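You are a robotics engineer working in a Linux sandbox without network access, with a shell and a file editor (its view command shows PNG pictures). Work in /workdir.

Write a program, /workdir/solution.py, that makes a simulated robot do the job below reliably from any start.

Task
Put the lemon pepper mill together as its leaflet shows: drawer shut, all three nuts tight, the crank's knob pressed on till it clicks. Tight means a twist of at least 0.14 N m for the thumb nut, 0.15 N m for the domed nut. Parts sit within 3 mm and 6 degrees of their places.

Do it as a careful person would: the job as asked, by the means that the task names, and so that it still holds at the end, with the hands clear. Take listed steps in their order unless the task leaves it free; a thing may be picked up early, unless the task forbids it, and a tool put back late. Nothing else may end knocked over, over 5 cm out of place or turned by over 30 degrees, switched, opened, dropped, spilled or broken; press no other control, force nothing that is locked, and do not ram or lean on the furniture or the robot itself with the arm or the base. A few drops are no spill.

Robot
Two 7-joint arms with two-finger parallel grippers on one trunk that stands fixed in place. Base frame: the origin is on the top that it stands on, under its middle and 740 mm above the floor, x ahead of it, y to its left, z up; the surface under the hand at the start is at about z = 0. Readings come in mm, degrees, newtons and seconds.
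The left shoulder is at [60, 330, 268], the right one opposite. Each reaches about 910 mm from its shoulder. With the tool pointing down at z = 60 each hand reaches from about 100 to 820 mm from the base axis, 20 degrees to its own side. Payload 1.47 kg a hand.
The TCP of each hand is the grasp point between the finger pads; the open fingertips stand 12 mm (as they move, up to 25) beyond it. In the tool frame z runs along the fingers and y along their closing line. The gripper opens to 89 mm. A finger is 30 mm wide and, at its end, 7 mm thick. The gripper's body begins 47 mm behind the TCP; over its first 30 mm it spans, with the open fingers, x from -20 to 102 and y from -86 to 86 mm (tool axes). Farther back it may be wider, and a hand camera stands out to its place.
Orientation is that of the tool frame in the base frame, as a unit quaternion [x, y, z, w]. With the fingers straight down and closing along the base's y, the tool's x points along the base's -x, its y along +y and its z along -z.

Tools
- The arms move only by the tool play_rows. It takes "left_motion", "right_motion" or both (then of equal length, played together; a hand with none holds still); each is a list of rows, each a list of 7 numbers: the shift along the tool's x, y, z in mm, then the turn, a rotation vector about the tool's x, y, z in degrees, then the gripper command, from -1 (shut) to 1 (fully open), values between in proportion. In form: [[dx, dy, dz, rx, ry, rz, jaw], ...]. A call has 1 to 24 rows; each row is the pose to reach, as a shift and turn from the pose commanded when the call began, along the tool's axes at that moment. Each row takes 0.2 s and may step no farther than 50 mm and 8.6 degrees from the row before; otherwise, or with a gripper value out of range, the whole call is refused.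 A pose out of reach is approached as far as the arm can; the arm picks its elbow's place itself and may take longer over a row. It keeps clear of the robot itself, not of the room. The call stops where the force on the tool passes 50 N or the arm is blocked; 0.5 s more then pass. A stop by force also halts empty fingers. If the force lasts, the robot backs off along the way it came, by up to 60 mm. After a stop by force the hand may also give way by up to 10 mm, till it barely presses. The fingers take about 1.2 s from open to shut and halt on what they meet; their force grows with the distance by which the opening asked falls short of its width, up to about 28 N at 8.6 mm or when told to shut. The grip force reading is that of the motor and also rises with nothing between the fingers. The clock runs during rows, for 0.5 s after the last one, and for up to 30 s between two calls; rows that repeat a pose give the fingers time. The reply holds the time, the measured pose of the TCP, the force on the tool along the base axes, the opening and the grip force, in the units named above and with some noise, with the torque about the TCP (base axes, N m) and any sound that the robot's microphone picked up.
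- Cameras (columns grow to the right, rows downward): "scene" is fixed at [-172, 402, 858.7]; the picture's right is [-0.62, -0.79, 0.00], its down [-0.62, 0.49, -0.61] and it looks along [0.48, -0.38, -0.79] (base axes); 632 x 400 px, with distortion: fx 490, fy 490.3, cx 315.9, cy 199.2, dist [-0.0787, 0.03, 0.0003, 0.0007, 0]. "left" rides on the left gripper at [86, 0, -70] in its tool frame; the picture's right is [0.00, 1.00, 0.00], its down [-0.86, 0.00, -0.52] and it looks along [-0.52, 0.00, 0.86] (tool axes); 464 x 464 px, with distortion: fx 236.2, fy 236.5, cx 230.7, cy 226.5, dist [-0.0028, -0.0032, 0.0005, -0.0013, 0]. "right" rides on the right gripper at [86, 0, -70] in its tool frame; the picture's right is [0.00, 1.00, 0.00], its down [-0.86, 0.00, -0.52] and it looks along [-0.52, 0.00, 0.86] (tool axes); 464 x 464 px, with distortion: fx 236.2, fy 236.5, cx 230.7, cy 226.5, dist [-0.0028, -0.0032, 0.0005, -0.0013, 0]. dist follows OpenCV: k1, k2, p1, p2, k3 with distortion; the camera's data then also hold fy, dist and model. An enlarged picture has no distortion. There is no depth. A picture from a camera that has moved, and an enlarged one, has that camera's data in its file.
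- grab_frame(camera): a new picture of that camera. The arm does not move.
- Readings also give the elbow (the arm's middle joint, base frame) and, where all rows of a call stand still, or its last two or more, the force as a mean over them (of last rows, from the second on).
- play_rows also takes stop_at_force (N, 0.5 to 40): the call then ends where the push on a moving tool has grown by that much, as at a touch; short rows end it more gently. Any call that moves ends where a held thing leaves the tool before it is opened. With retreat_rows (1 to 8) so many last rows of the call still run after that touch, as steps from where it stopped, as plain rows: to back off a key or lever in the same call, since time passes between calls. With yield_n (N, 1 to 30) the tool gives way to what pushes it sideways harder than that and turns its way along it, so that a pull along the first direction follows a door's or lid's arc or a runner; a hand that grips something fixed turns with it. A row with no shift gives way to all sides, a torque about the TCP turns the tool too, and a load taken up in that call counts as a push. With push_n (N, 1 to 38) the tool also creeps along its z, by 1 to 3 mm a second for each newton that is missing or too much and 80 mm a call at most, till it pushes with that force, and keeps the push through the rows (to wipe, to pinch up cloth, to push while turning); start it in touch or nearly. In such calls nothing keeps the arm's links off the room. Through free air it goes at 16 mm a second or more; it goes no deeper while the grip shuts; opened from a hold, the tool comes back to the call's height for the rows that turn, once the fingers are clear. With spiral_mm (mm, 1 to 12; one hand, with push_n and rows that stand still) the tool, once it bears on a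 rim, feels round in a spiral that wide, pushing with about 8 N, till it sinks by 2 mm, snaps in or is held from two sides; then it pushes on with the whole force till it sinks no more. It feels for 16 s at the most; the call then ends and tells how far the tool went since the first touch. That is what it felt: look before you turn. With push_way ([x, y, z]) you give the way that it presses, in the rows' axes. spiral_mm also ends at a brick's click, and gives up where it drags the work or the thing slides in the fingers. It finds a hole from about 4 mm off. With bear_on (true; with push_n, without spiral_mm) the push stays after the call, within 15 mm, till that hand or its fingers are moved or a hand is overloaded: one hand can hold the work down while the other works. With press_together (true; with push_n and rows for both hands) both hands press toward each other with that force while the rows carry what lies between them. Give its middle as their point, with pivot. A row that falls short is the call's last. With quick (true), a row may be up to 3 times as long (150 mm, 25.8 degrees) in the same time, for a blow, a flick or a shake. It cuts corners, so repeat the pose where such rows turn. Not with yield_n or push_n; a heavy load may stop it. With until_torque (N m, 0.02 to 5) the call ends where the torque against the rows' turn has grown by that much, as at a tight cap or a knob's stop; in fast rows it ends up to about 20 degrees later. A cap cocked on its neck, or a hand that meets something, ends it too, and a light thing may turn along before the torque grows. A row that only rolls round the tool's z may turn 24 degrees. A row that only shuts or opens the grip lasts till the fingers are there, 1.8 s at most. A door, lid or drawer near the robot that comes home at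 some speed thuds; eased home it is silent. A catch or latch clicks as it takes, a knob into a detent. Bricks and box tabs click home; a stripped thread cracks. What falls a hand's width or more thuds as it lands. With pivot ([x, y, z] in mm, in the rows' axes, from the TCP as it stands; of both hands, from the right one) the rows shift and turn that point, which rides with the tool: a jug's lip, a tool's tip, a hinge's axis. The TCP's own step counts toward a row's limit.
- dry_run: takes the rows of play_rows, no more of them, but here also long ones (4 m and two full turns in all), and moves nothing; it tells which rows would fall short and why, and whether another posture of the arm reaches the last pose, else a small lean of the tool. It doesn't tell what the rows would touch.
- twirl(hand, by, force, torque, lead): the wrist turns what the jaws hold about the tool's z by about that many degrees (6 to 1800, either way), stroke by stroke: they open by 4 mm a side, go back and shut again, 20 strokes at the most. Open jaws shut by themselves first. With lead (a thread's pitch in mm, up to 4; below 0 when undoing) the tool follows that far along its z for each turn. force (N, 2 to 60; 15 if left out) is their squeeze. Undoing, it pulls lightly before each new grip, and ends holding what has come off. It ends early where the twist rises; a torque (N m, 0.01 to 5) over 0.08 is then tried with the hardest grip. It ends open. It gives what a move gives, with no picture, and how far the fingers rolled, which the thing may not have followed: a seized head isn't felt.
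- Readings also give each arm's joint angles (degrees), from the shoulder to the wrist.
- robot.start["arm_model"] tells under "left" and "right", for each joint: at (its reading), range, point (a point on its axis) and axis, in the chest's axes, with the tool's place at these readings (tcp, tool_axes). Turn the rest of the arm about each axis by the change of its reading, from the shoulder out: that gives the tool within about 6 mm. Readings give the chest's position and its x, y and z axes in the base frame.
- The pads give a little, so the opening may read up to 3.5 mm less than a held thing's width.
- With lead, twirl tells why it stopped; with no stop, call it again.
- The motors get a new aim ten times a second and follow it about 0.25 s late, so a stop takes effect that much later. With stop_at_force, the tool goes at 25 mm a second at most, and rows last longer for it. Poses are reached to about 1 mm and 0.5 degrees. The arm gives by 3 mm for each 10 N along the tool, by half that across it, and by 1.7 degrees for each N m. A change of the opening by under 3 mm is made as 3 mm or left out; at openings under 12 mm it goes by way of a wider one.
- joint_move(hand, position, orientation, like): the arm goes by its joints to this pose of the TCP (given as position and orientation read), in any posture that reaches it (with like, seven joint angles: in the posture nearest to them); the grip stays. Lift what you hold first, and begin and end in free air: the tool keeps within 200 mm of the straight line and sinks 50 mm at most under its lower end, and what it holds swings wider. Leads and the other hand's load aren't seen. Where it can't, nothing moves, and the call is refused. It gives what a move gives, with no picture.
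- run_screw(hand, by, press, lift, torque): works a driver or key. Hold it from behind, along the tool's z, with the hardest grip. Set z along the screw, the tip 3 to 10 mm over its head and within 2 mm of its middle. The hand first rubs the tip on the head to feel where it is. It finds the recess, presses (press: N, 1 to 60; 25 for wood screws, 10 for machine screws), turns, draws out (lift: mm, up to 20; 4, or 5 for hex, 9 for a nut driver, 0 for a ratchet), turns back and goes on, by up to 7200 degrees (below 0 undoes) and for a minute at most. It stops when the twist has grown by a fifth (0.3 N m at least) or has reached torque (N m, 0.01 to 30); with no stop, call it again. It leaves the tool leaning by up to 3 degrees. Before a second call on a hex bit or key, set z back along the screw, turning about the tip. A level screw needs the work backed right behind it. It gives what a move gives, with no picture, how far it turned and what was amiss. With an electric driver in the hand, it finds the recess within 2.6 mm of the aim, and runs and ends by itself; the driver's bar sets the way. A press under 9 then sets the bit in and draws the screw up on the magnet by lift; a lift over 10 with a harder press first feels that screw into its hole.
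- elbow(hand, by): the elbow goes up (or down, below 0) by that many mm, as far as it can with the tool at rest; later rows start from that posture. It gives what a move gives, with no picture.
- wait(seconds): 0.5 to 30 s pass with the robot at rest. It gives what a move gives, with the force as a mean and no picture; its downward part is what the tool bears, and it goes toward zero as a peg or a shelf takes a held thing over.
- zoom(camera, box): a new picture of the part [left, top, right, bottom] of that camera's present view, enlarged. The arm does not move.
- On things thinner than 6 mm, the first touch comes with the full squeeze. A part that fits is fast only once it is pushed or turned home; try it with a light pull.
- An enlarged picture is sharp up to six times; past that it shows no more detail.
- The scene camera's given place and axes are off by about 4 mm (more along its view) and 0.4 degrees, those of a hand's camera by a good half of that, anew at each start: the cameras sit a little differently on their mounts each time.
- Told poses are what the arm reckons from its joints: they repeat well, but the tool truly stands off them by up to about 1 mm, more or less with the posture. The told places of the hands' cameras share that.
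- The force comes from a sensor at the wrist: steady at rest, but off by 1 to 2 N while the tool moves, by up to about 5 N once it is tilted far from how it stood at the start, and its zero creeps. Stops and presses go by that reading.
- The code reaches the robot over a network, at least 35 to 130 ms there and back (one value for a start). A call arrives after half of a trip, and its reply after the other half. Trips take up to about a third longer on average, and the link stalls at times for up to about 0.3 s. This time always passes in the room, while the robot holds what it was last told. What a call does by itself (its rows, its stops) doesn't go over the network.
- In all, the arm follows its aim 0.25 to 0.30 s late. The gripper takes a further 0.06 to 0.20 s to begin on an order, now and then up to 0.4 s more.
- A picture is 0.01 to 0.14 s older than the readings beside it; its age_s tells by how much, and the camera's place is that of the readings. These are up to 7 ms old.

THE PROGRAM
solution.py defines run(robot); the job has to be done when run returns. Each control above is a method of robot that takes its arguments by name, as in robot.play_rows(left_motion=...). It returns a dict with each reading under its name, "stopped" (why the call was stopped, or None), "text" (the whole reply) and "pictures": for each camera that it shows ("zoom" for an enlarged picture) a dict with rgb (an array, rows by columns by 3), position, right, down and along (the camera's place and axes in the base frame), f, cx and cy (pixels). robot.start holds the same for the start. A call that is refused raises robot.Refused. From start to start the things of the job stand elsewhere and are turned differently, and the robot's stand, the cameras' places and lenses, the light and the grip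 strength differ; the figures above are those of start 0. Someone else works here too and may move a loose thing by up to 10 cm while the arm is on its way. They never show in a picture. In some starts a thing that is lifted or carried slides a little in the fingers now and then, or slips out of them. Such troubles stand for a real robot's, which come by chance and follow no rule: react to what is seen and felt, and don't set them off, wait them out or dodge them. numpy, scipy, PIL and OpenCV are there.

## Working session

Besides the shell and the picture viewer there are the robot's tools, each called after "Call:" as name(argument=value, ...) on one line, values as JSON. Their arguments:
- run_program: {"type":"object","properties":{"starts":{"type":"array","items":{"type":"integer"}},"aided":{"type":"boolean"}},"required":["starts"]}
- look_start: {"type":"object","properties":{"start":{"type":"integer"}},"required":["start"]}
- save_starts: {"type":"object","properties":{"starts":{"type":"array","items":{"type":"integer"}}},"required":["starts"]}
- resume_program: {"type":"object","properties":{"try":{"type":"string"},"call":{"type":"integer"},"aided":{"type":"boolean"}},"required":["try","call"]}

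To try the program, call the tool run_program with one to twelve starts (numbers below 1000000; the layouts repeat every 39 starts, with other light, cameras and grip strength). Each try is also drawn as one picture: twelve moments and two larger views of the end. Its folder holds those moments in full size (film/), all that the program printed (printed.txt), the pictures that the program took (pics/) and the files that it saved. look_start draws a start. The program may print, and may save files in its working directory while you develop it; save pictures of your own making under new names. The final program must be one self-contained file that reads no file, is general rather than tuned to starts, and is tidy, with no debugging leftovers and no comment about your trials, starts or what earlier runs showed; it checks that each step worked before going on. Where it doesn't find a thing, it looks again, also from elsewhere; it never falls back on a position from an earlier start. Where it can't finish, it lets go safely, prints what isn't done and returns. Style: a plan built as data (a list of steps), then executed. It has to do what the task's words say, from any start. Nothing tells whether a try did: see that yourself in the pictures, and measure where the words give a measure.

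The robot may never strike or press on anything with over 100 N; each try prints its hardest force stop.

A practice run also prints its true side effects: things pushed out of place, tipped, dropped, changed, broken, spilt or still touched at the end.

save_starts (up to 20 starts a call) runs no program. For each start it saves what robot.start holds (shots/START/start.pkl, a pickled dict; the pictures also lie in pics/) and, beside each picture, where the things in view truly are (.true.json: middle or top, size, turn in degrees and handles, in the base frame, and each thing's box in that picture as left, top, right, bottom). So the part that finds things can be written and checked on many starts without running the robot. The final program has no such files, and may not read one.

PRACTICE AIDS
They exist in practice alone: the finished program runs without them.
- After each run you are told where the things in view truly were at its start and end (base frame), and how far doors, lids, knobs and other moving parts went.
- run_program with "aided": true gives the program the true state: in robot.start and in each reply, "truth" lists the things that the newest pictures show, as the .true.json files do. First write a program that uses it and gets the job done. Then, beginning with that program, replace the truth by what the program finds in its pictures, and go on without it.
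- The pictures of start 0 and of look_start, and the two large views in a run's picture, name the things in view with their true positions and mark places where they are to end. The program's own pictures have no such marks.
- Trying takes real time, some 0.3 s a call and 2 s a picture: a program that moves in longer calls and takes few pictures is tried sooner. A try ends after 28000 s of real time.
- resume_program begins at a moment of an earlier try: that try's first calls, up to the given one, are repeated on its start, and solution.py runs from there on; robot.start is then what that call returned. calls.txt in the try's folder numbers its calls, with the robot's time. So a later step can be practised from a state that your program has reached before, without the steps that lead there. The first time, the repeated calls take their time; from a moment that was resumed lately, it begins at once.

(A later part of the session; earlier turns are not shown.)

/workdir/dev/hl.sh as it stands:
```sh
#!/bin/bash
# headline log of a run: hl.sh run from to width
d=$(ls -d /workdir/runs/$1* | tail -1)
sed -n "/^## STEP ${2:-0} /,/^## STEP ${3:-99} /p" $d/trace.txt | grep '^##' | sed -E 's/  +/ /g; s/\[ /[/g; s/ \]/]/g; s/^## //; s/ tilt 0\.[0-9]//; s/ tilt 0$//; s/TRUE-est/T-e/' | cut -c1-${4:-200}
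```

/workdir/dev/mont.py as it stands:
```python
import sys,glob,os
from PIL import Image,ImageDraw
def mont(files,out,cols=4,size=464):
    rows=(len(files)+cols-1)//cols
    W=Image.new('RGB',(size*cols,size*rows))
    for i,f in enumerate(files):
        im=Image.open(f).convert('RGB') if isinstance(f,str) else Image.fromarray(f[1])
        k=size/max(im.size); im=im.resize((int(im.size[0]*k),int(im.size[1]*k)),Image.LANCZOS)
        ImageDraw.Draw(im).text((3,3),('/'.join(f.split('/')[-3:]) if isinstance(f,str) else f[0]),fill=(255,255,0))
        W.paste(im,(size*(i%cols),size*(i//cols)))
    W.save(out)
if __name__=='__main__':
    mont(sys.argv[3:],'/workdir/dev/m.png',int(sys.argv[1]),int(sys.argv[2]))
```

View /workdir/dev/m.png

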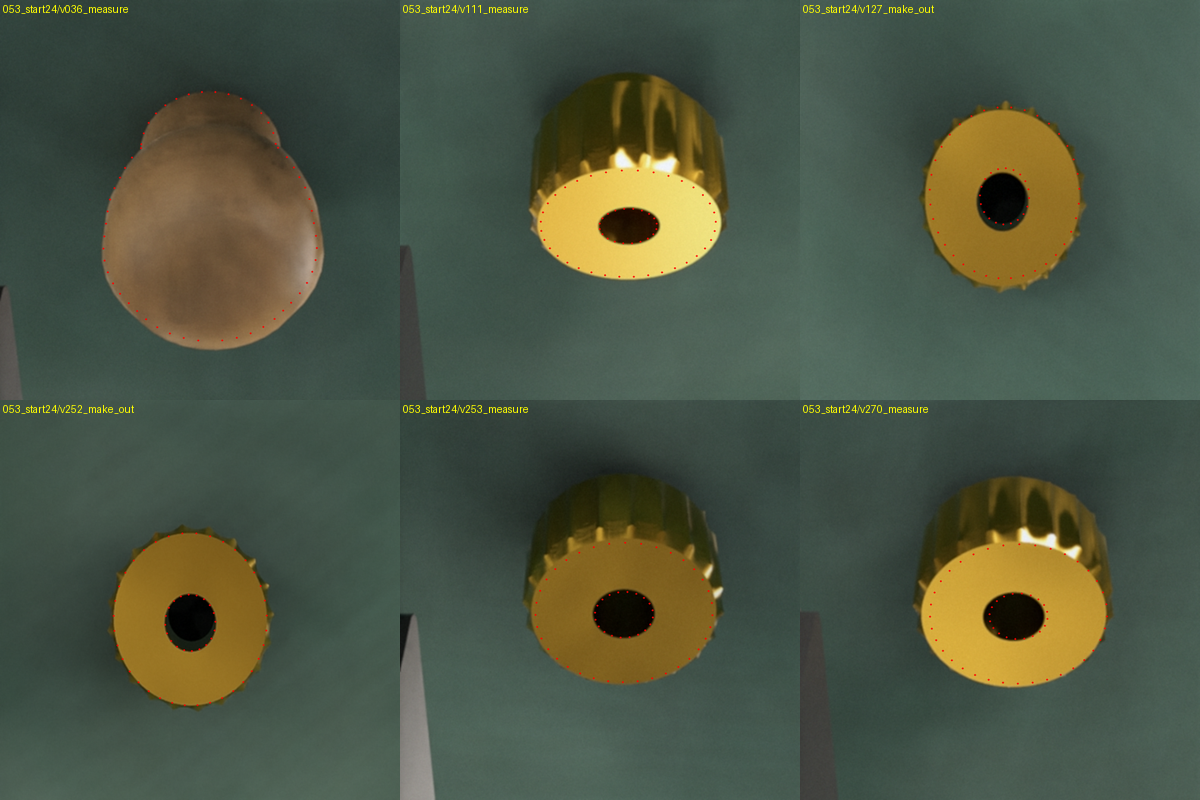

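```bash
cd /workdir && cat src/50_hand.py && dev/hl.sh 053_start15 3 4 200 | grep -v '^DRY\|^find' | head -40; ls runs/053_start15/film
```

```text
# ---------------------------------------------------------------- a hand

FULL_OPENING = 89.0
CAMERA_MOUNT = Pose(np.array([85.6, 0.0, -70.0]), turned([0, -31.13, 0]) @ turned([0, 0, 90]))
WRIST_BEHIND, WRIST_ASIDE = 247.0, 76.0
MOST_ROLL = 158.0


def fingertip(opening):
    """How far the fingertips stand beyond the TCP; they swing on links of 55 mm."""
    return float(np.sqrt(55 ** 2 - (opening / 2 - 8.9) ** 2) - 29.8)


@cache
def gripper_points(opening):
    """Points on the outside of the gripper and its camera, in the tool's frame."""
    half, tip = opening / 2, fingertip(opening)
    knuckle = 52 + 0.39 * opening
    blocks = [((-16, 16), (half, half + 7), (tip - 40, tip)),
              ((-9, 9), (half + 14, half + 14), (tip - 40, tip - 9)),
              ((-15, 15), (half + 18, half + 18), (tip - 50, tip - 39)),
              ((-7, 7), (half + 20, half + 36), (tip - 50, tip - 50)),
              ((-7, 7), (half + 36, knuckle), (-35 - 0.15 * opening,) * 2),
              ((-24, 24), (0, 51), (-40, -40)),
              ((-38, 38), (0, 51), (-110, -110)),
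              ((-58, -34), (0, 16), (-78, -78)),
              ((-58, -58), (0, 16), (-118, -118)),
              ((40, 70), (0, 7), (-80, -80)),
              ((72, 100), (0, 15), (-54, -54)),
              ((107, 107), (0, 15), (-80, -70))]
    points = np.concatenate([
        np.stack(np.meshgrid(*[np.linspace(a, b, 1 + int(np.ceil((b - a) / 9))) for a, b in block]), -1).reshape(-1, 3)
        for block in blocks] + [circle(0, 0, z, 48, 8, (0, 180))[:, 0] for z in (-160, -220, -290)])
    return np.concatenate([points, points * [1, -1, 1]])


class Hand:
    """One arm with its gripper and camera."""

    def __init__(self, robot, side):
        self.robot, self.side = robot, side
        self.model = robot.start["arm_model"][side]
        self.chest = np.array(robot.start["chest position"], float)
        self.shoulder = self.chest + self.model["point"][0]
        self.outward = np.sign(self.shoulder[1])
        self.lens = robot.start["pictures"][side]
        self.mount_error = np.zeros(6)
        self.table_tone = None
        self.jaw = 1.0
        self.load, self.hold, self.held = None, None, None       # a part, its hold, its pose in the tool's frame
        self.askew = False         # the part may have turned in the fingers
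        self.note(robot.start)

    # readings

    def note(self, reply, aim=None):
        """Take the readings of a reply, and keep track of the commanded pose, which is not among them."""
        def reading(name):
            return reply[f"{self.side}_{name}"]

        self.pose = Pose(np.array(reading("position"), float), Rotation.from_quat(reading("orientation")).as_matrix())
        self.force, self.torque = np.array(reading("force"), float), np.array(reading("torque"), float)
        self.opening, self.joints = reading("gripper_width"), np.array(reading("joint angles"), float)
        self.stopped, self.text = reply["stopped"], reply["text"]
        trace(self)  # DEV
        if aim is None or self.stopped:
            self.aim, self.readings = self.pose, 1
        else:
            self.aim = aim

    def rest(self, seconds=0.5):
        self.note(self.robot.wait(seconds=seconds), self.aim)

    def twist(self):
        """The torque that resists a clockwise turn, as a mean of some readings."""
        readings = [self.torque[2]]
        for _ in range(2):
            self.rest()
            readings.append(self.torque[2])
        return float(np.mean(readings))

    # reach

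    def shape(self):
        """Points on the outside of the gripper and of what it holds, in the tool's frame."""
        points = gripper_points(round(self.opening))
        return np.concatenate([points, self.held.carry(self.load.kind.footprint())]) if self.load else points

    def roll_at(self, pose):
        """The angle of the last joint in the plain posture: 0 with the camera away from the shoulder."""
        return wrap(bearing(pose.carry([0, 0, -WRIST_BEHIND]) - self.shoulder) - 180 - pose.yaw)

    def stretch_at(self, pose):
        """The distance from the shoulder to the wrist."""
        way = pose.carry([0, 0, -WRIST_BEHIND]) - self.shoulder
        along = way @ pose.axes[:, 2]
        return float(np.hypot(along, length(way - along * pose.axes[:, 2]) - WRIST_ASIDE))

    def crowding_at(self, pose):
        """How much nearer than it should the arm comes to the camera post at the origin, or to the other shoulder."""
        arm = self.shoulder + np.arange(17)[:, None] / 16 * (pose.carry([0, 0, -WRIST_BEHIND]) - self.shoulder)
        return max(110 - np.hypot(arm[:, 0], arm[:, 1]).min(), 170 - length(arm[-1, :2] - arm[0, :2] * [1, -1]))

    def reaches(self, *poses):
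        """Whether the arm can come to these poses, and rise from them."""
        return all(self.stretch_at(pose) < 636 and abs(self.roll_at(pose)) < MOST_ROLL and self.crowding_at(pose) < 30
                   and all(self.stretch_at(pose.raised(by)) > 148 for by in (0, 70, 140)) for pose in poses)

    def strain_at(self, pose):
        """A cost for coming near to the limits of the arm."""
        stretch, out = self.stretch_at(pose), length((pose.at - self.shoulder)[:2])
        beyond = max(0, stretch - 600, 180 - stretch, (240 - out) / 3, self.crowding_at(pose))
        return (self.roll_at(pose) / 120) ** 2 + beyond / 10

    def around(self, swing, distance, z):
        """The tool pointing down at a bearing and distance from the shoulder, the camera on its far side."""
        return pointing_down(*(self.shoulder + distance * heading(swing))[:2], z, swing - 180)

    def forward(self, joints):
        """The tool's pose at these joint angles, and its motion for each degree of each joint."""
        link, points, axes = Pose(self.chest, np.eye(3)), [], []
        for angle, zero, point, axis in zip(joints, self.model["at"], self.model["point"], self.model["axis"]):
            points.append(link.carry(point))
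            axes.append(link.axes @ axis)
            turn = turned(np.multiply(axis, angle - zero))
            link = link @ Pose(point - turn @ point, turn)
        tool = link @ Pose(np.array(self.model["tcp"]), np.array(self.model["tool_axes"]).T)
        return tool, np.vstack([np.radians(np.cross(axes, tool.at - np.array(points))).T, np.array(axes).T])

    def plain_posture(self, pose):
        """Joint angles for a pose with the elbow up and the arm in one upright plane."""
        sense = np.sign(self.model["axis"][0][2])
        joints = np.array([sense * bearing(pose.at - self.shoulder), -20, 0, 120, 0, 80, sense * self.roll_at(pose)])
        for _ in range(30):
            tool, motion = self.forward(joints)
            motion[:, 2] = 0
            error = np.concatenate([pose.at - tool.at, turn_of(pose.axes @ tool.axes.T)])
            step = motion.T @ np.linalg.solve(motion @ motion.T + 0.01 * np.eye(6), error)
            joints = joints + step * min(1.0, 15 / (np.abs(step).max() + 1e-9))
        return joints

    # motion

    def rows(self, poses):
        """The rows for these poses; their turns run on smoothly past half a turn."""
        back, last, rows = self.aim.inverse(), np.zeros(3), []
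        for pose in poses:
            step = back @ pose
            turn = turn_of(step.axes)
            last = min([turn, turn * (1 - 360 / max(length(turn), 1e-9))], key=lambda way: length(way - last))
            rows.append([*map(float, step.at), *map(float, last), self.jaw])
        return {f"{self.side}_motion": rows}

    def can_follow(self, poses):
        verdict = self.robot.dry_run(**self.rows(poses))["text"]
        if "fall short" in verdict: log('DRY', self.side, len(poses), ps(poses[-1]), 'stretch %.0f roll %.0f' % (self.stretch_at(poses[-1]), self.roll_at(poses[-1])), verdict.replace('\n', ' | '))  # DEV
        return "fall short" not in verdict

    def play(self, poses, **options):
        """One call through these poses, a row each."""
        self.note(self.robot.play_rows(**self.rows(poses), **options), None if "push_n" in options else poses[-1])

    def follow(self, corners, stride=36.0, turn=8.0, **options):
        """Go through the poses on straight lines. Returns False if the motion was stopped."""
        poses, last = [], self.aim
        for corner in corners:
            angle = length(turn_of(last.axes.T @ corner.axes))
            count = int(np.ceil(max(length(corner.at - last.at) / stride, angle / turn, 0.01)))
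            poses += [last.toward(corner, (k + 1) / count) for k in range(count)]
            last = corner
        for first in range(0, len(poses), 24):
            self.play(poses[first:first + 24], **options)
            if self.stopped:
                return False
            if length(self.pose.at - self.aim.at) > 12 or length(turn_of(self.pose.axes.T @ self.aim.axes)) > 4:
                self.aim, self.readings = self.pose, 1
                raise Trouble(f"the {self.side} arm fell short of its pose")
        return True

    def move(self, *corners, **options):
        """Go through free air."""
        if not self.follow(corners, **options):
            raise Trouble(f"the {self.side} hand was stopped: {self.stopped}")
        self.readings = min(self.readings + 1, 4)
        far = length(self.pose.at - self.aim.at) > 2
        self.aim = self.aim.toward(self.pose, 1 if far else 1 / self.readings)

    def settle(self, pose, within=0.35):
        """Come to rest as near to a pose as the joints' friction allows."""
        for attempt in range(6):
            self.move(*([pose.raised(1.5)] if attempt else []), pose, stride=12)
            if length((self.pose.at - pose.at)[:2]) < within:
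                return

    def feel(self, pose, force=4.0, stride=4.0):
        """Go toward a pose till something is met. Returns whether something was."""
        return not self.follow([pose], stride=stride, stop_at_force=force)

    def back_off(self):
        """Draw back along the fingers as far as that goes, also from a push that left the commanded pose far ahead."""
        self.play([self.aim @ flat(z=-z) for z in range(5, 40, 5)])
        self.aim, self.readings = self.pose, 1

    def swing(self, pose):
        """Go to a pose in free air by the joints, ending in the plain posture."""
        quaternion = Rotation.from_matrix(pose.axes).as_quat()
        self.note(self.robot.joint_move(hand=self.side, position=pose.at.tolist(), orientation=quaternion.tolist(),
                                        like=self.plain_posture(pose).tolist()), pose)

    def open_to(self, opening):
        self.jaw = float(np.clip(2 * opening / FULL_OPENING - 1, -1, 1))
        self.play([self.aim])

    # pictures

    def hides(self, points):
        """Which of the points, in the tool's frame, lie in the fingers or the body of the gripper."""
        x, y, z = np.moveaxis(points, -1, 0)
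        out, tip = np.abs(y) - self.opening / 2, fingertip(self.opening)
        return (np.abs(x) < 17) & (out > 1.5) & (out < 17 + (tip - z) / 3) & (z < tip + 1) | (np.abs(x) < 25) & (z < -39)

    def overview(self):
        """A picture of all that the camera sees before the fingers."""
        lens = self.lens
        half = 0.59 * lens["f"]
        return self.picture([lens["cx"] - half, 0, lens["cx"] + half, 2 * half])

    def picture(self, box):
        """An enlarged picture of a part of the camera's view, taken at rest."""
        self.rest()
        reply = self.robot.zoom(camera=self.side, box=[float(side) for side in box])
        shot = reply["pictures"]["zoom"]
        axes = Rotation.from_matrix(np.array([shot["right"], shot["down"], shot["along"]]).T).as_matrix()
        told = Pose(self.pose.at + axes @ CAMERA_MOUNT.axes.T @ CAMERA_MOUNT.at, axes)
        keep(self, reply, told)  # DEV
        return View(shot, told, self.mount_error)

    def look_at(self, points, margin=10.0):
        """An enlarged picture of these points with a margin (mm) round them."""
        lens = self.lens
        size = min(lens["rgb"].shape[:2])
        seen = (self.pose @ CAMERA_MOUNT).inverse().carry(np.reshape(points, (-1, 3)))
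        depth = np.maximum(seen[:, 2:], 20)
        pixels = [lens["cx"], lens["cy"]] + lens["f"] * seen[:, :2] / depth
        low, high = np.clip(pixels.min(0), 0, size), np.clip(pixels.max(0), 0, size)
        half = np.clip((high - low).max() / 2 + lens["f"] * margin / depth.mean(), size / 12, size / 2 - 8)
        middle = np.clip((low + high) / 2, half, size - half)
        return self.picture([*(middle - half), *(middle + half)])
STEP 3 set the ring burr in t: 571.7 cpu 34
take ring burr left (0, 0) lean 15 cost 10.6
fit ring burr [222.29 416.51 0.] yaw 0.0 q 0.81 n 72 moved [0.43 -1.47 0.] 0.0 T-e [0.71 0.49 0.] dyaw 0.0
fit ring burr [221.91 416.54 0.] yaw 0.0 q 0.57 n 72 moved [-0.38 0.04 0.] 0.0 T-e [1.09 0.46 0.] dyaw 0.0
fit ring burr [255.52 345.32 0.] yaw 0.0 q 0.79 n 72 moved [0.52 0.32 0.] 0.0 T-e [0.48 -0.32 0.] dyaw 0.0
take ring burr right (0, 0) lean 0 cost 10.0
fit ring burr [255.58 345.3 0.] yaw 0.0 q 0.94 n 72 moved [0.06 -0.02 0.] 0.0 T-e [0.42 -0.3 0.] dyaw 0.0
fit ring burr [254.96 345.28 0.] yaw 0.0 q 0.86 n 72 moved [-0.62 -0.02 0.] 0.0 T-e [0.04 0.72 0.] dyaw 0.0
fit box [347.07 99.95 0.] yaw -84.0 q 0.99 n 131 moved [-0.19 -0.72 0.] 0.1 T-e [0.93 1.05 0.] dyaw 0.0
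SLID [-0.8 -0.04 5.44] [0. -0.63 -0.]
fit ring burr [346.33 100. 112.96] yaw -24.3 q 0.70 n 72 moved [-1.14 -1.44 -5.84] 0.0 T-e [0.67 1. 1.04] dyaw 0.0
TROUBLE set the ring burr in the right hand was stopped: stopped in row 1 (right hand): the held thing left the tool; the commanded pose is now the measured one
fit box [347.15 99.78 0.] yaw -84.0 q 0.95 n 97 moved [0.08 -0.18 0.] -0.0 T-e [0.85 1.22 0.] dyaw 0.0
made out ring burr 1 [0.22 0.27 0.19]
fit ring burr [289.64 -304.86 0.] yaw 118.9 q 0.27 n 100 moved [0. 0. 0.] 0.0 
made out ring burr 1 [0.21 0.25 0.18]
fit ring burr [290.01 -314.35 0.] yaw -1.8 q 0.25 n 100 moved [0. 0. 0.] 0.0 
made out ring burr 1 [0.08 0.28 0.08]
fit ring burr [356.88 -385.31 0.] yaw -94.7 q 0.28 n 100 moved [0. 0. 0.] 0.0 
made out ring burr 1 [0.1 0.3 0.08]
fit ring burr [371.83 -363.25 0.] yaw 66.1 q 0.30 n 100 moved [0. 0. 0.] 0.0 
made out ring burr 1 [0.12 0.46 0.17]
fit ring burr [380.65 126.02 74.] yaw -173.4 q 0.46 n 79 moved [0. 0. 0.] 0.0 
made out ring burr 1 [0.06 0.22 0.04]
fit ring burr [541.11 -130.93 0.] yaw 91.3 q 0.22 n 100 moved [0. 0. 0.] 0.0 
made out ring burr 1 [0.11 0.27 0.11]
fit ring burr [374.93 -391.06 0.] yaw 58.0 q 0.27 n 100 moved [0. 0. 0.] 0.0 
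made out ring burr 1 [0.14 0.26 0.1]
fit ring burr [375.53 61.72 74.] yaw 96.0 q 0.26 n 100 moved [0. 0. 0.] 0.0 
made out ring burr 1 [0.1 0.21 0.14]
fit ring burr [347.02 128.22 74.] yaw 162.0 q 0.21 n 100 moved [0. 0. 0.] 0.0 
made out ring burr 1 [0.13 0.26 0.16]
fit ring burr [337.76 57.69 74.] yaw -83.9 q 0.26 n 100 moved [0. 0. 0.] 0.0 
made out ring burr 1 [0.12 0.2 0.1]
fit ring burr [352.31 134.53 74.] yaw 58.9 q 0.20 n 100 moved [0. 0. 0.] 0.0 
TROUBLE set the ring burr in the ring burr is nowhere to be seen
fit box [346.96 100.19 0.] yaw -84.0 q 0.83 n 136 moved [-0.19 0.41 0.] 0.0 T-e [1.04 0.81 0.] dyaw 0.0
made out ring burr 1 [0.19 0.27 0.19]
fit ring burr [288.71 -306.95 0.] yaw -150.2 q 0.27 n 100 moved [0. 0. 0.] 0.0 
made out ring burr 1 [0.18 0.27 0.18]
00_0s.png
01_51s.png
02_136s.png
03_221s.png
04_342s.png
05_536s.png
06_824s.png
07_1025s.png
08_1275s.png
09_1575s.png
10_2160s.png
11_2427s.png
```

```bash
cd /workdir && cat src/70_steps.py src/80_plan.py
```

```text
# ---------------------------------------------------------------- getting ready

def look_round(bench, step):
    """Take the arms out of each other's view, and find all things."""
    if bench.hand is None:
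        bench.clear_the_view()
    if not all(part.pose for part in bench.parts):
        bench.take_stock()


DRAWER_SHUT = flat(0, -48, 8)
DRAWER_OUT = 85.5                  # from here on the drawer is over the ledge before the box's mouth
DRAWER_LEFT = 39.0                 # how far it still stands out when the fingers let go


def pushing_pose(out, yaw):
    """The pose of the shut fingers on the drawer's knob, in the box's frame."""
    return pointing_down(0, -90 - out, 38, yaw)


@cache
def work_space(yaw):
    """Tool poses for the work on the mill, and the points that the hand sweeps then, in the box's frame."""
    at_drawer = DRAWER_SHUT @ flat(0, -DRAWER_OUT - 10)
    tools = [(at_drawer @ pointing_down(*DRAWER.hold.at, 30, yaw), 70), (pointing_down(0, -68, 38, yaw), 70),
             (pushing_pose(50, yaw), 0)]
    hands = np.concatenate([tool.carry(gripper_points(opening)) for tool, opening in tools])
    points = [hands[::3], hands[hands[:, 2] < 25], BOX.footprint(), at_drawer.carry(DRAWER.footprint())]
    points += [circle(x, 0, z, radius, 24)[:, 0] for x in (-62, 72) for z, radius in ((90, 32), (130, 66), (160, 110))]
    return [tool for tool, _ in tools], np.concatenate(points)


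def site_cost(bench, site, yaw):
    """What it costs to build the mill at a site, and the parts that are in the way there."""
    tools, space = work_space(yaw)
    tools, space, studs = [site @ tool for tool in tools], site.carry(space), site.carry([[-62, 0, 0], [72, 0, 0]])
    workers = [hand for hand in bench.hands if all(hand.strain_at(tool) < 1.5 for tool in tools)
               and all(245 < length((stud - hand.shoulder)[:2]) < 640 for stud in studs)
               and 330 < length((site.at - bench.other(hand).shoulder)[:2]) < 870]
    if (not workers or not bench.stands_on_table(site.carry(BOX.contour(5)))
            or gap(space, bench.robot_discs) < 20 or gap(space, bench.clutter) < 10):
        return np.inf, []
    in_way = [part for part in bench.loose_parts()
              if gap(site.carry(BOX.footprint(20)) if part.kind is DRAWER else space, part.discs) < 9]
    mill = np.concatenate([BOX.discs_at(site), [(*site.at[:2], 30, 160)]]) + [0, 0, 14, 0]
    for part in bench.loose_parts():
        if part not in in_way and gap(part.pose.carry(part.kind.contour()), mill, 100) < 100:
            discs = np.concatenate([mill, bench.robot_discs, bench.clutter])
            if not any(bench.ways_to_take(part.pose, [offer], discs) for offer in bench.any_grasp(part.kind)):
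                in_way.append(part)
    return 3.0 * len(in_way), in_way


def choose_site(bench):
    """The pose for the box that needs the least moving, the tool's yaw at the drawer, and the parts in the way."""
    box = bench.box.pose
    sites = [(0.0, box)] + sorted(
        ((4 + np.hypot(x, y) / 100 + abs(turn) / 180, flat(box.at[0] + x, box.at[1] + y, 0, box.yaw + turn))
         for x, y, turn in product(range(-120, 121, 30), range(-180, 181, 30), range(-180, 180, 15))),
        key=lambda site: site[0])
    grasps = [(hand, grasp) for _, hand, _, grasp in
              bench.ways_to_take(box, bench.any_grasp(BOX), np.concatenate([bench.robot_discs, bench.clutter]))]
    stuck = [part for part in bench.loose_parts() if not any(
        bench.ways_to_take(part.pose, [offer], bench.obstacles(part)) for offer in bench.any_grasp(part.kind))]
    best = (np.inf,)
    for (effort, site), yaw in product(sites, DRAWER.hold.yaws):
        if effort >= best[0]:
            break
        offers = [(hand, grasp) for hand, grasp in grasps if hand.strain_at(site @ grasp.tool) < 1.6]
        if offers or site is box:
            cost, in_way = site_cost(bench, site, yaw)
            if effort + cost < best[0] and not set(in_way) & set(stuck):
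                best = (effort + cost, site, yaw, in_way, offers)
    if len(best) == 1:
        raise Trouble("there is no room to build the mill")
    return best[1:]


def make_room(bench, step):
    """Clear the space before the box's mouth, and move or turn the box if that is needed."""
    site, yaw, in_way, offers = choose_site(bench)
    log('site', ps(site), 'from', ps(bench.box.pose), yaw, [p.name for p in in_way])  # DEV
    stays = site is bench.box.pose
    space = work_space(yaw)[1]
    bench.kept_free = np.concatenate([site.carry(space[space[:, 2] < 110]), site.carry(np.array(BOX.discs)[:, :3])])
    for part in in_way:
        bench.take_anyhow(part, bench.any_grasp(part.kind))
        bench.put_aside()
    if not stays:
        bench.take_anyhow(bench.box, offers)
        if not bench.put_down(site):
            raise Trouble("the box cannot be brought to its place")


# ---------------------------------------------------------------- fitting the parts

def turns_on_seat(bench, kind, seat):
    """The turns in which a part may go on its seat, each with a cost. The crank is to point where it can be held."""
    if kind is not CRANK:
        return dict.fromkeys(range(0, 360, int(kind.symmetry) or 15), 0.0)
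    return {turn: min([50.0] + [choice[0] for choice in crank_holds(bench, seat @ flat(yaw=turn))]) for turn in range(0, 360, 90)}


def seats_for(bench, hand, part, held, seat, turns, rise):
    """The choices for bringing a held part to a seat in one of the turns."""
    hold, discs = part.kind.hold, bench.obstacles(part)
    for turn, cost in turns.items():
        tool = seat @ flat(yaw=turn) @ held.inverse()
        if hand.reaches(tool, tool.raised(rise)):
            room = gap(tool.raised(4).carry(gripper_points(hold.width + 12)), discs)
            if room > 4:
                yield cost + hand.strain_at(tool) + 30 / room, hand, [tool.raised(rise), tool], turn


def bring(bench, part, base, seat, rise):
    """Fetch a part and hold it over its seat on a base part. Returns the seat, turned as the part is to go on."""
    bench.stand_up(part)
    turns = turns_on_seat(bench, part.kind, base.pose @ seat)
    offers = [(hand, grasp) for hand, grasp in product(bench.fitters(), grasps_of(part.kind, True))
              if any(seats_for(bench, hand, part, grasp.tool.inverse(), base.pose @ seat, turns, rise))]
    if not offers:
        raise Trouble(f"no hand can bring the {part.name} to its place")
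    bench.take_as_offered(part, offers)
    hand = bench.hand
    choice = bench.go_to_best(seats_for(bench, hand, part, hand.held, base.pose @ seat, turns, rise))
    if choice is None:
        raise Trouble(f"the arm cannot bring the {part.name} to its place")
    for thing in dict.fromkeys([bench.box, base]):
        bench.look_from([hand.aim, *viewpoints(thing, [hand.aim.yaw])], thing)
        bench.measure(thing, 3.0 if thing is bench.box else 2.0)
    hand.move(*bench.route(choice[2][0]))
    bench.measure_load()
    return seat @ flat(yaw=choice[3])


def lay_on_ledge(bench):
    """Feel for the box's front with the back of the drawer, and lay that on the ledge. Returns its height then."""
    hand, ledge = bench.hand, bench.box.pose @ DRAWER_SHUT @ flat(0, -DRAWER_OUT)

    def tool(ahead, z):
        return ledge @ flat(0, ahead, z) @ hand.held.inverse()

    for attempt in range(3):
        if attempt:
            hand.move(tool(-10, 15), stride=4)
            bench.measure_load(has_slid=True)
        if hand.feel(tool(-10, 9)):
            raise Surprise("something is in the way before the box")
        hand.move(tool(-3, 9), stride=3)
        met = hand.feel(tool(7, 9), 3, 0.4)
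        ahead = (ledge.inverse() @ hand.pose @ hand.held).at[1] - 2
        hand.settle(tool(ahead, 9), 0.5)
        if not met or not hand.feel(tool(ahead, -5), 3, 0.5):
            hand.move(tool(-10, 9), stride=4)
            raise Trouble("the drawer has missed the ledge")
        height = (hand.pose @ hand.held).at[2] - ledge.at[2]
        log('ledge', ahead, height)  # DEV
        if height < 1.5:
            break
    return height


def slide_in(bench, step):
    """Slide the drawer in as far as the fingers can go, giving way to what pushes it aside."""
    part = bench.part(step.part)
    bring(bench, part, bench.box, DRAWER_SHUT @ flat(0, -DRAWER_OUT - 10), 110)
    hand, track = bench.hand, (bench.box.pose @ DRAWER_SHUT).raised(lay_on_ledge(bench) + 0.9)
    hand.settle(track @ flat(0, -DRAWER_OUT - 1) @ hand.held.inverse())
    idle = hand.force
    for out in (79.5, 75.5, 69, 58, 47, DRAWER_LEFT):
        hand.feel(track @ flat(0, -out) @ hand.held.inverse(), 12, 0.7 if out > 70 else 1.5)
        push = (hand.force - idle) @ track.axes
        log('slide', out, push, hand.stopped)  # DEV
        if push[1] < -4 and out > DRAWER_LEFT:
            hand.move(track @ flat(0, -DRAWER_OUT - 10) @ hand.held.inverse(), stride=4)
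            raise Trouble("the drawer does not go into the box's mouth")
        track = track @ flat(*push * [0.15, 0, 0.25])
    part.pose, part.fitted = hand.pose @ hand.held, True
    bench.let_go()


def push_shut(bench, step):
    """Push the drawer home with the shut fingers."""
    part, box, discs = bench.part(step.part), bench.box, bench.obstacles()
    choices = [(hand.strain_at(tool), hand, [tool.raised(50), tool], yaw)
               for hand, yaw in product(bench.hands, DRAWER.hold.yaws) for tool in [box.pose @ pushing_pose(50, yaw)]
               if hand.reaches(tool, box.pose @ pushing_pose(0, yaw)) and gap(tool.carry(gripper_points(0)), discs) > 4]
    choice = bench.go_to_best(choices)
    if choice is None:
        raise Trouble("no hand can get before the drawer")
    hand, yaw = bench.hand, choice[3]
    hand.open_to(0)
    if hand.feel(box.pose @ pushing_pose(50, yaw)):
        raise Surprise("something is in the way before the drawer")
    met = hand.feel(box.pose @ pushing_pose(4, yaw), 4, 2) or hand.feel(box.pose @ pushing_pose(-5, yaw), 3, 0.5)
    end = hand.pose
    hand.move(hand.aim.shifted(box.pose.axes @ [0, -10, 0]), stride=5)
    bench.look_from(viewpoints(box, [hand.aim.yaw]), box)
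    bench.measure(box)
    out = pushing_pose(0, yaw).at[1] - box.pose.inverse().carry(end.at)[1]
    log('drawer out', out, met)  # DEV
    if not met or abs(out + 2) > 2.5:
        raise Trouble("the drawer is not shut")
    part.pose = box.pose @ DRAWER_SHUT


def set_on(bench, step):
    """Lower a part onto its seat. If it is caught on the way, aim anew, and then feel round for the hole."""
    part, base = bench.part(step.part), bench.part(step.base)
    if part.fitted:
        return
    seat = bring(bench, part, base, step.seat, step.mouth + 45)
    hand, seat = bench.hand, base.pose @ seat
    seat = flat(*seat.carry([0, 0, step.mouth]) - step.mouth * UP, seat.yaw)

    def tool(z):
        return seat.raised(z) @ hand.held.inverse()

    def height():
        return (hand.pose @ hand.held).at[2] - seat.at[2]

    hand.move(tool(step.mouth + 10))
    hand.settle(tool(step.mouth + 2.5))
    met = hand.feel(tool(step.mouth - 4), 3.5, 0.7)
    for attempt in range(5):
        met = met or hand.feel(hand.aim.at_height(tool(-5).at[2]), 3.5, 1.5 if step.mouth > 15 else 0.7)
        log('height', height(), met)  # DEV
        if met and height() > 1.5:
            bench.measure_load()
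        if not met or height() < 1.5:
            break
        if attempt:
            hand.play([hand.aim] * 3, push_n=3, spiral_mm=3)
        else:
            hand.move(hand.aim.raised(2.5))
            hand.settle(tool(height()))
        met = height() < 1.5
    if not met or not -5 < height() < 1.5:
        hand.move(hand.aim.at_height(tool(step.mouth + 15).at[2]), stride=4)
        raise Trouble(f"the {part.name} does not go onto its seat")
    part.pose, part.fitted = flat(*(hand.pose @ hand.held).at[:2], seat.at[2], seat.yaw), True
    bench.let_go()


def check_seat(bench, step):
    """See that a part has stayed where it was set."""
    part = bench.part(step.part)
    if not bench.is_near(part, 3, 3.0) and not bench.still_there(part, 4):
        part.fitted = False
        raise Surprise(f"the {part.name} does not sit in its place")


KNOB_SEAT = flat(72, 0, 9)


def crank_edges(bench):
    """The edges that the working hand's camera sees of the crank on the shaft and of its knob, in the crank's frame."""
    crank, nut, knob = map(bench.part, ("crank", "domed nut", "knob"))
    hidden = bench.hidden(crank.pose.carry(CRANK.edges[:, 0]), bench.hand.pose, [part for part in (nut, knob) if part.fitted])
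    if not knob.fitted:
        return CRANK.edges[~hidden]
    return joined(CRANK.edges[~hidden], KNOB_SEAT.carry(bench.edges_seen(knob, crank.pose @ KNOB_SEAT)))


def fit_crank(bench):
    """Measure the crank on the shaft from both of its sides. Returns whether it is about where it was."""
    crank, hand, views, edges = bench.part("crank"), bench.hand, [], []
    yaws = [crank.pose.yaw + turn for turn in range(0, 360, 45)]
    for side in (-50, 50):
        bench.look_from([pose.shifted(side * crank.pose.axes[:, 1]) for pose in viewpoints(crank, yaws)], crank)
        edges.append(crank_edges(bench))
        views.append(hand.look_at(crank.pose.carry(CRANK.edges)))
        yaws = [hand.aim.yaw]
    pose, quality = best_of(fit_pose(views, edges, crank.pose @ flat(yaw=turn), (1, 1, 0.5, 0, 4, 4), 5.0) for turn in (0, -6, 6))
    note_fit(views[1], crank, edges[1], pose, quality)  # DEV
    if quality > CRANK.clarity:
        crank.pose = pose
    return quality > CRANK.clarity


def measure_crank(bench, step):
    """Measure which way the crank on the shaft points and how far it droops."""
    if fit_crank(bench):
        return
    crank = bench.part("crank")
    sweep = Part(crank.name, replace(CRANK, edges=circle(0, 0, 10, 82, 72)), flat(*crank.pose.at))
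    bench.look_from(viewpoints(sweep), sweep)
    view = bench.hand.look_at(sweep.pose.carry(sweep.kind.edges))
    arm = CRANK.edges[CRANK.edges[:, 0, 0] > 20]
    turn = best_of(fit_pose([view], [arm], sweep.pose @ flat(yaw=turn) @ pitched(3), (1, 1, 0, 0, 2, 6), 6.0)
                   for turn in range(0, 360, 6))[0].yaw
    crank.pose = sweep.pose @ flat(yaw=turn) @ pitched(3)
    if not fit_crank(bench):
        raise Surprise("the crank is not seen on the shaft")


# ---------------------------------------------------------------- turning the nuts

STROKE = 65.0                      # a nut is turned this far to either side
THREAD_PITCH = 1.0
NUT_SPARE = 7.0                    # how much wider than a nut the fingers may open beside the hopper


def reach_round(bench, nut, hands):
    """Bring open fingers round a nut, with room for strokes to both sides. Returns the middle pose of a stroke."""
    hold, discs = nut.kind.hold, bench.obstacles(nut)
    choices = []
    for hand, yaw in product(hands, ANY_YAW):
        middle = pointing_down(*nut.pose.at + (hold.tips + fingertip(hold.width)) * UP, bench.box.pose.yaw + yaw)
        sweep = [middle @ flat(yaw=turn) for turn in np.linspace(-STROKE, STROKE, 9)]
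        if hand.reaches(*sweep) and abs(hand.roll_at(middle)) < MOST_ROLL - STROKE:
            room = min(gap(pose.raised(8).carry(gripper_points(hold.width + NUT_SPARE)), discs) for pose in sweep)
            if room > -4:
                choices.append((hand.strain_at(middle) + 30 / (room + 5), hand, [middle.raised(32), sweep[0], middle, sweep[-1]]))
    choice = bench.go_to_best(choices)
    if choice is None:
        raise Trouble(f"no hand can turn the {nut.name}")
    hand, middle = bench.hand, choice[2][2]
    hand.open_to(hold.width + NUT_SPARE)
    bench.measure(nut, 3.0)
    middle = pointing_down(*nut.pose.at[:2], middle.at[2], middle.yaw)
    hand.move(middle.raised(20))
    if hand.feel(middle.raised(1.5)):
        raise Trouble(f"the fingers met something on their way to the {nut.name}")
    hand.settle(middle)
    return middle


def grip(hand, nut):
    hand.open_to(0)
    if abs(hand.opening - nut.kind.hold.width + 2) > 4:
        raise Trouble(f"the fingers did not close on the {nut.name} as they should")


def stroke(hand, nut, start, end, turn=13):
    """Grip a nut in one pose and turn it to another. Returns whether it began to resist."""
    hand.move(start, turn=23)
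    grip(hand, nut)
    free = hand.follow([end], turn=turn, until_torque=0.07)
    if not free and "torque" not in hand.stopped:
        raise Trouble(f"turning the {nut.name} was stopped: {hand.stopped}")
    hand.open_to(nut.kind.hold.width + NUT_SPARE)
    return not free


def wrench(hand, nut, start):
    """Grip a nut and turn it in small steps, also where the fingers slide round it.

    Returns the torque that it held on each of the two pairs of flats that the fingers came by.
    """
    hand.move(start, turn=23)
    idle, torques = hand.twist(), []
    grip(hand, nut)
    for turn in np.arange(6.5, 92, 6.5):
        hand.follow([start @ flat(yaw=turn)], turn=3.3)
        torques.append(hand.torque[2] - idle)
    log('wrench', nut.name, np.array(torques), '%.2f' % idle)  # DEV
    hand.open_to(nut.kind.hold.width + NUT_SPARE)
    return [max(torques[:7]), max(torques[7:])]


def tighten(bench, step):
    """Run a nut down in quick strokes till it is snug, then in slow ones till it keeps holding more than its torque."""
    nut, seat = bench.part(step.part), bench.part(step.base).pose @ step.seat
    middle = reach_round(bench, nut, [hand for hand in bench.fitters() if hand is not bench.helper])
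    hand, held = bench.hand, [0.0]
    for _ in range(40):
        start, sink = middle @ flat(yaw=-STROKE), min(2 * STROKE / 360 * THREAD_PITCH, nut.pose.at[2] - seat.at[2])
        snug = max(held[-2:]) > 0.1 or stroke(hand, nut, start, middle @ flat(0, 0, sink, STROKE))
        held += wrench(hand, nut, start) if snug else [0.0, 0.0]
        if min(held[-4:]) > 1.35 * step.torque:
            break
        middle, nut.pose = middle.raised(-sink), nut.pose.raised(-sink)
    else:
        raise Trouble(f"the {nut.name} does not come tight")
    hand.move(hand.aim.raised(32), stride=10)
    nut.pose = nut.pose.at_height(seat.at[2])
    if not bench.is_near(nut, 3, 3.0) and not bench.still_there(nut, 4):
        raise Surprise(f"the {nut.name} is not down on its seat")


CRANK_LEVEL = 126.0                # the height of the crank's underside on the shaft


def crank_holds(bench, pose):
    """The choices for taking the end of the crank in a pose from the side, out of the way of the other hand."""
    discs = bench.obstacles(bench.part("crank"))
    for hand, aside in product(bench.hands, range(-30, 31, 15)):
        tool = pointing_down(*pose.carry([72, 0, 6]), pose.yaw + 180 + aside, 60) @ flat(z=10 - fingertip(20))
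        outside, turner = tool @ flat(z=-40), bench.other(hand)
        askew = abs(wrap(tool.yaw - bearing(pose.at - hand.shoulder)))
        to_nut, to_wrist = (length((point - turner.shoulder)[:2]) for point in (pose.at, tool.carry([0, 0, -WRIST_BEHIND])))
        if turner in bench.fitters() and 245 < to_nut < 660 and to_wrist > 190 and askew < 80 and hand.reaches(tool, outside):
            room = min(gap(end.carry(gripper_points(36)), discs) for end in (tool, outside))
            hindrance = abs(to_nut - 420) / 100 + max(0, 300 - to_wrist) / 25
            if room > 2:
                yield hand.strain_at(tool) + 20 / room + (aside / 16) ** 2 + hindrance, hand, [outside, tool]


def hold_crank(bench, step):
    """Hold the crank level by its end, so that the shaft cannot turn with its nut."""
    crank = bench.part("crank")
    bench.turn_to(crank, bench.fitters())
    measure_crank(bench, step)
    choice = bench.go_to_best(crank_holds(bench, crank.pose))
    if choice is None:
        raise Trouble("no hand can get at the crank's end")
    hand = bench.hand
    hand.open_to(36)
    if hand.feel(choice[2][1]):
        raise Trouble("the fingers met something on their way to the crank")
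    hand.open_to(0)
    log('crank held', hand.side, hand.opening, hand.force, 'cost %.1f' % choice[0])  # DEV
    if not 15 < hand.opening < 28:
        raise Trouble("the fingers did not close on the crank as they should")
    hand.move(flat(*crank.pose.at[:2], CRANK_LEVEL, crank.pose.yaw) @ crank.pose.inverse() @ hand.aim, stride=2, turn=2)
    bench.helper = hand


def free_crank(bench, step):
    bench.dismiss_helper()


def turn_crank(bench, step):
    """Turn the shaft by its nut, the way that tightens, till the crank stands as the leaflet shows it."""
    nut, crank = bench.part(step.part), bench.part("crank")
    bench.turn_to(nut, bench.fitters())
    for _ in range(5):
        measure_crank(bench, step)
        left = (crank.pose.yaw - bench.box.pose.yaw + 20) % 360 - 20
        if abs(left) < 15:
            return
        middle = reach_round(bench, nut, [bench.hand])
        count = int(np.ceil(abs(left) / 2 / STROKE))
        for _ in range(count):
            stroke(bench.hand, nut, middle @ flat(yaw=-left / count / 2), middle @ flat(yaw=left / count / 2), 8)
        bench.hand.move(bench.hand.aim.raised(32), stride=10)
        crank.pose = flat(*crank.pose.at, bench.box.pose.yaw) @ pitched(crank.pose.dip)
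    raise Trouble("the crank does not come round")


# ---------------------------------------------------------------- the knob

def press_on(bench, step):
    """Press on the knob with the shut fingers till it clicks."""
    knob, discs = bench.part(step.part), bench.obstacles(bench.part(step.part))
    tools = [pointing_down(*knob.pose.carry([0, 0, KNOB.height + fingertip(0)]), bench.box.pose.yaw + yaw) for yaw in (0, 180)]
    choice = bench.go_to_best([(hand.strain_at(tool), hand, [tool.raised(15), tool]) for hand, tool in product(bench.hands, tools)
                               if hand.reaches(tool) and gap(tool.carry(gripper_points(0)), discs) > 8])
    if choice is None:
        raise Trouble("no hand can get over the knob")
    hand, above = bench.hand, choice[2][0]
    hand.open_to(0)
    clicked = False
    if hand.feel(above.raised(-25), 3, 1):
        for force in (10, 18, 22, 26, 30):
            hand.play([hand.aim] * 7, push_n=force)
            clicked = "snap" in hand.text or "click" in hand.text
            if clicked:
                break
    hand.back_off()
    if not clicked:
        raise Trouble("the knob has not clicked")


def true_crank(bench, step):
    """Bring the crank by its knob to be level and right along the box; that also shows that the knob is fast."""
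    knob, crank, box, hold = bench.part(step.part), bench.part("crank"), bench.box, KNOB.hold
    if not bench.still_there(box):
        raise Surprise("the box is not where it was")
    for pulls in range(4):
        measure_crank(bench, step)
        knob.pose, level = crank.pose @ step.seat, flat(*crank.pose.at[:2], CRANK_LEVEL, box.pose.yaw + 1.2)
        lift = step.seat.at[0] * np.sin(np.radians(crank.pose.dip))
        if pulls and abs(knob.pose.at[2] - (level @ step.seat).at[2]) < 2.1 and abs(wrap(crank.pose.yaw - level.yaw)) < 1.5:
            return
        upright = flat(*knob.pose.carry([0, 0, 22]) - 22 * UP, knob.pose.yaw)
        choice = bench.go_to_best(bench.ways_to_take(upright, [(bench.hand, grasp) for grasp in grasps_of(KNOB, True)[::12]],
                                                     bench.obstacles(knob, crank)))
        if choice is None:
            raise Trouble("no hand can get at the knob")
        hand, (above, tool) = bench.hand, choice[2]
        hand.open_to(hold.width + hold.spare)
        if hand.feel(tool):
            raise Trouble("the fingers met something on their way to the knob")
        hand.open_to(0)
        hand.feel(level.raised(min(1, lift / 2)) @ step.seat @ upright.inverse() @ tool, 6, 0.7)
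        hand.open_to(hold.width + hold.spare)
        hand.move(above.raised(lift), stride=10)
    if abs(crank.pose.dip) > 5:
        raise Trouble("the crank droops")


def stand_back(bench, step):
    """Put down what is still held, and take the hands away from the work."""
    bench.free_hands()
    bench.withdraw()


# ---------------------------------------------------------------- the plan

PARTS = {"box": BOX, "hopper": HOPPER, "drawer": DRAWER, "crank": CRANK, "ring burr": RING,
         "first thumb nut": THUMB_NUT, "second thumb nut": THUMB_NUT, "knob": KNOB, "domed nut": DOMED_NUT,
         "collar": COLLAR, "shaft": SHAFT}


@dataclass(frozen=True)
class Step:
    what: str
    actions: tuple                 # after trouble they are tried again from the first
    part: str = None
    base: str = "box"
    seat: Pose = None              # where the part comes to rest, in the frame of the base
    mouth: float = 0.0             # how far above its seat the part first meets the mill
    torque: float = 0.0


PLAN = [
    Step("find the parts", (look_round,)),
    Step("slide the drawer in", (make_room, slide_in), "drawer"),
    Step("push the drawer shut", (push_shut,), "drawer"),
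    Step("set the ring burr in", (set_on, check_seat), "ring burr", "box", flat(0, 0, 56), mouth=18),
    Step("set the shaft in", (set_on, check_seat), "shaft", "box", flat(0, 0, 56), mouth=28),
    Step("set the hopper on", (set_on, check_seat), "hopper", "box", flat(0, 0, 74), mouth=75),
    Step("set the first thumb nut on", (set_on, check_seat), "first thumb nut", "box", flat(62, 0, 84), mouth=4),
    Step("tighten the first thumb nut", (tighten,), "first thumb nut", "box", flat(62, 0, 78), torque=0.14),
    Step("set the second thumb nut on", (set_on, check_seat), "second thumb nut", "box", flat(-62, 0, 84), mouth=4),
    Step("tighten the second thumb nut", (tighten,), "second thumb nut", "box", flat(-62, 0, 78), torque=0.14),
    Step("set the collar on", (set_on, check_seat), "collar", "shaft", flat(0, 0, 54), mouth=39),
    Step("set the crank on", (set_on, measure_crank), "crank", "shaft", flat(0, 0, 70), mouth=23),
    Step("set the domed nut on", (set_on, check_seat), "domed nut", "shaft", flat(0, 0, 87.5), mouth=5),
    Step("tighten the domed nut", (hold_crank, tighten, free_crank), "domed nut", "shaft", flat(0, 0, 81.7), torque=0.15),
    Step("turn the crank along the box", (turn_crank,), "domed nut"),
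    Step("set the knob on", (set_on, check_seat), "knob", "crank", KNOB_SEAT, mouth=14),
    Step("press the knob on", (press_on,), "knob"),
    Step("true the crank", (true_crank,), "knob", "crank", KNOB_SEAT),
]
LAST_STEP = Step("take the hands away", (stand_back,))
ATTEMPTS = 8


def carry_out(bench, step, recover):
    """Try a step, several times if need be. Returns whether it worked."""
    bench.mishaps.clear()
    for attempt in range(ATTEMPTS):
        try:
            if attempt:
                recover()
            for action in step.actions:
                action(bench, step)
            return True
        except (Trouble, bench.robot.Refused) as trouble:
            print(f"Trying to {step.what}: {trouble}.")
            bench.in_doubt |= isinstance(trouble, Surprise)
            log('TROUBLE', step.what, trouble)  # DEV
    return False


def run(robot):
    first = dev_start(robot)  # DEV
    bench = Bench(robot, [Part(name, kind) for name, kind in PARTS.items()])
    dev_restore(bench, first)  # DEV
    for number, step in enumerate(PLAN):
        if number < first: continue  # DEV
        if dev_step(bench, number, step): return  # DEV
        if not carry_out(bench, step, bench.recover):
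            print("Not done: " + "; ".join(left.what for left in PLAN[number:]) + ".")
            break
    carry_out(bench, LAST_STEP, bench.free_hands)
```

```bash
cd /workdir && d=runs/053_start15; awk '/TROUBLE set the ring/{f=1} f' $d/trace.txt | grep -B1 '## fit box' | grep PIC | head -6; fs=$(awk '/TROUBLE set the ring/{f=1} f' $d/trace.txt | grep -B1 '## fit box' | grep PIC | head -3 | awk -v d=$d '{print d"/"$2".pkl"}'); python3 dev/L.py 3 500 $fs; grep -n -B12 -m1 'TROUBLE set the ring' $d/trace.txt | cut -c1-200
```

```text
PIC v077_measure
PIC v103_measure
PIC v127_measure
PIC v151_measure
PIC v176_measure
PIC v203_measure
454-t: 640.8 r follow<move<take<take_as_offered [255.1 345.6  56.4] yaw -105.0 F [-0.7 -0.5 -0.4] T [ 0.06 -0.1   0.  ] w 43.2 j [ 60  64  30  51 -28  71   9] 
455-t: 644.1 r follow<move<travel<go_to_best [346.2  99.8 160.7] yaw -128.9 F [-0.8 -0.3 -0.3] T [ 0.04 -0.12  0.  ] w 43.2 j [ 22  16  36 112 -11  56  13] 
456-t: 645.7 r follow<move<travel<go_to_best [318.5  63.9 219.3] yaw -129.3 F [-0.3 -0.2 -0.7] T [ 0.02 -0.05  0.  ] w 43.2 j [ 19   1  38 117  -1  62   6] 
457-t: 646.8 r rest<measure<bring<set_on [318.1  64.2 219.6] yaw -129.3 F [-0.6 -0.2 -0.6] T [ 0.03 -0.08  0.  ] w 43.2 j [ 19   1  38 117  -1  62   6] 
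458-PIC v075_measure
459-## fit box [347.07  99.95   0.  ] yaw -84.0 tilt 0.0 q 0.99 n 131 moved [-0.19 -0.72  0.  ] 0.1 TRUE-est [0.93 1.05 0.  ] dyaw 0.0 tilt 0
460-t: 648.6 r follow<move<bring<set_on [347.6 101.4 160.8] yaw -129.3 F [-0.7  0.1 -0.3] T [-0.03 -0.1  -0.01] w 43.2 j [ 22  16  36 112 -11  56  14] 
461-t: 649.6 r rest<measure_load<bring<set_on [347.3 100.9 160.4] yaw -129.3 F [-0.6 -0.1 -0.4] T [ 0.   -0.09  0.  ] w 43.2 j [ 22  16  36 112 -11  56  14] 
462-PIC v076_measure_load
463-## SLID [-0.8  -0.04  5.44] [ 0.   -0.63 -0.  ]
464-## fit ring burr [346.33 100.   112.96] yaw -24.3 tilt 0.5 q 0.70 n 72 moved [-1.14 -1.44 -5.84] 0.0 TRUE-est [0.67 1.   1.04] dyaw 0.0 tilt 0
465-t: 650.6 r follow<move<set_on<carry_out [346.8 100.8 130.4] yaw -128.8 F [-0.7 -0.3 -0.3] T [ 0.04 -0.1   0.  ] w 30.8 j [ 23  18  36 115 -14  50  15] stopped in row 1 (right hand): the held thing
466:## TROUBLE set the ring burr in the right hand was stopped: stopped in row 1 (right hand): the held thing left the tool; the commanded pose is now the measured one
```

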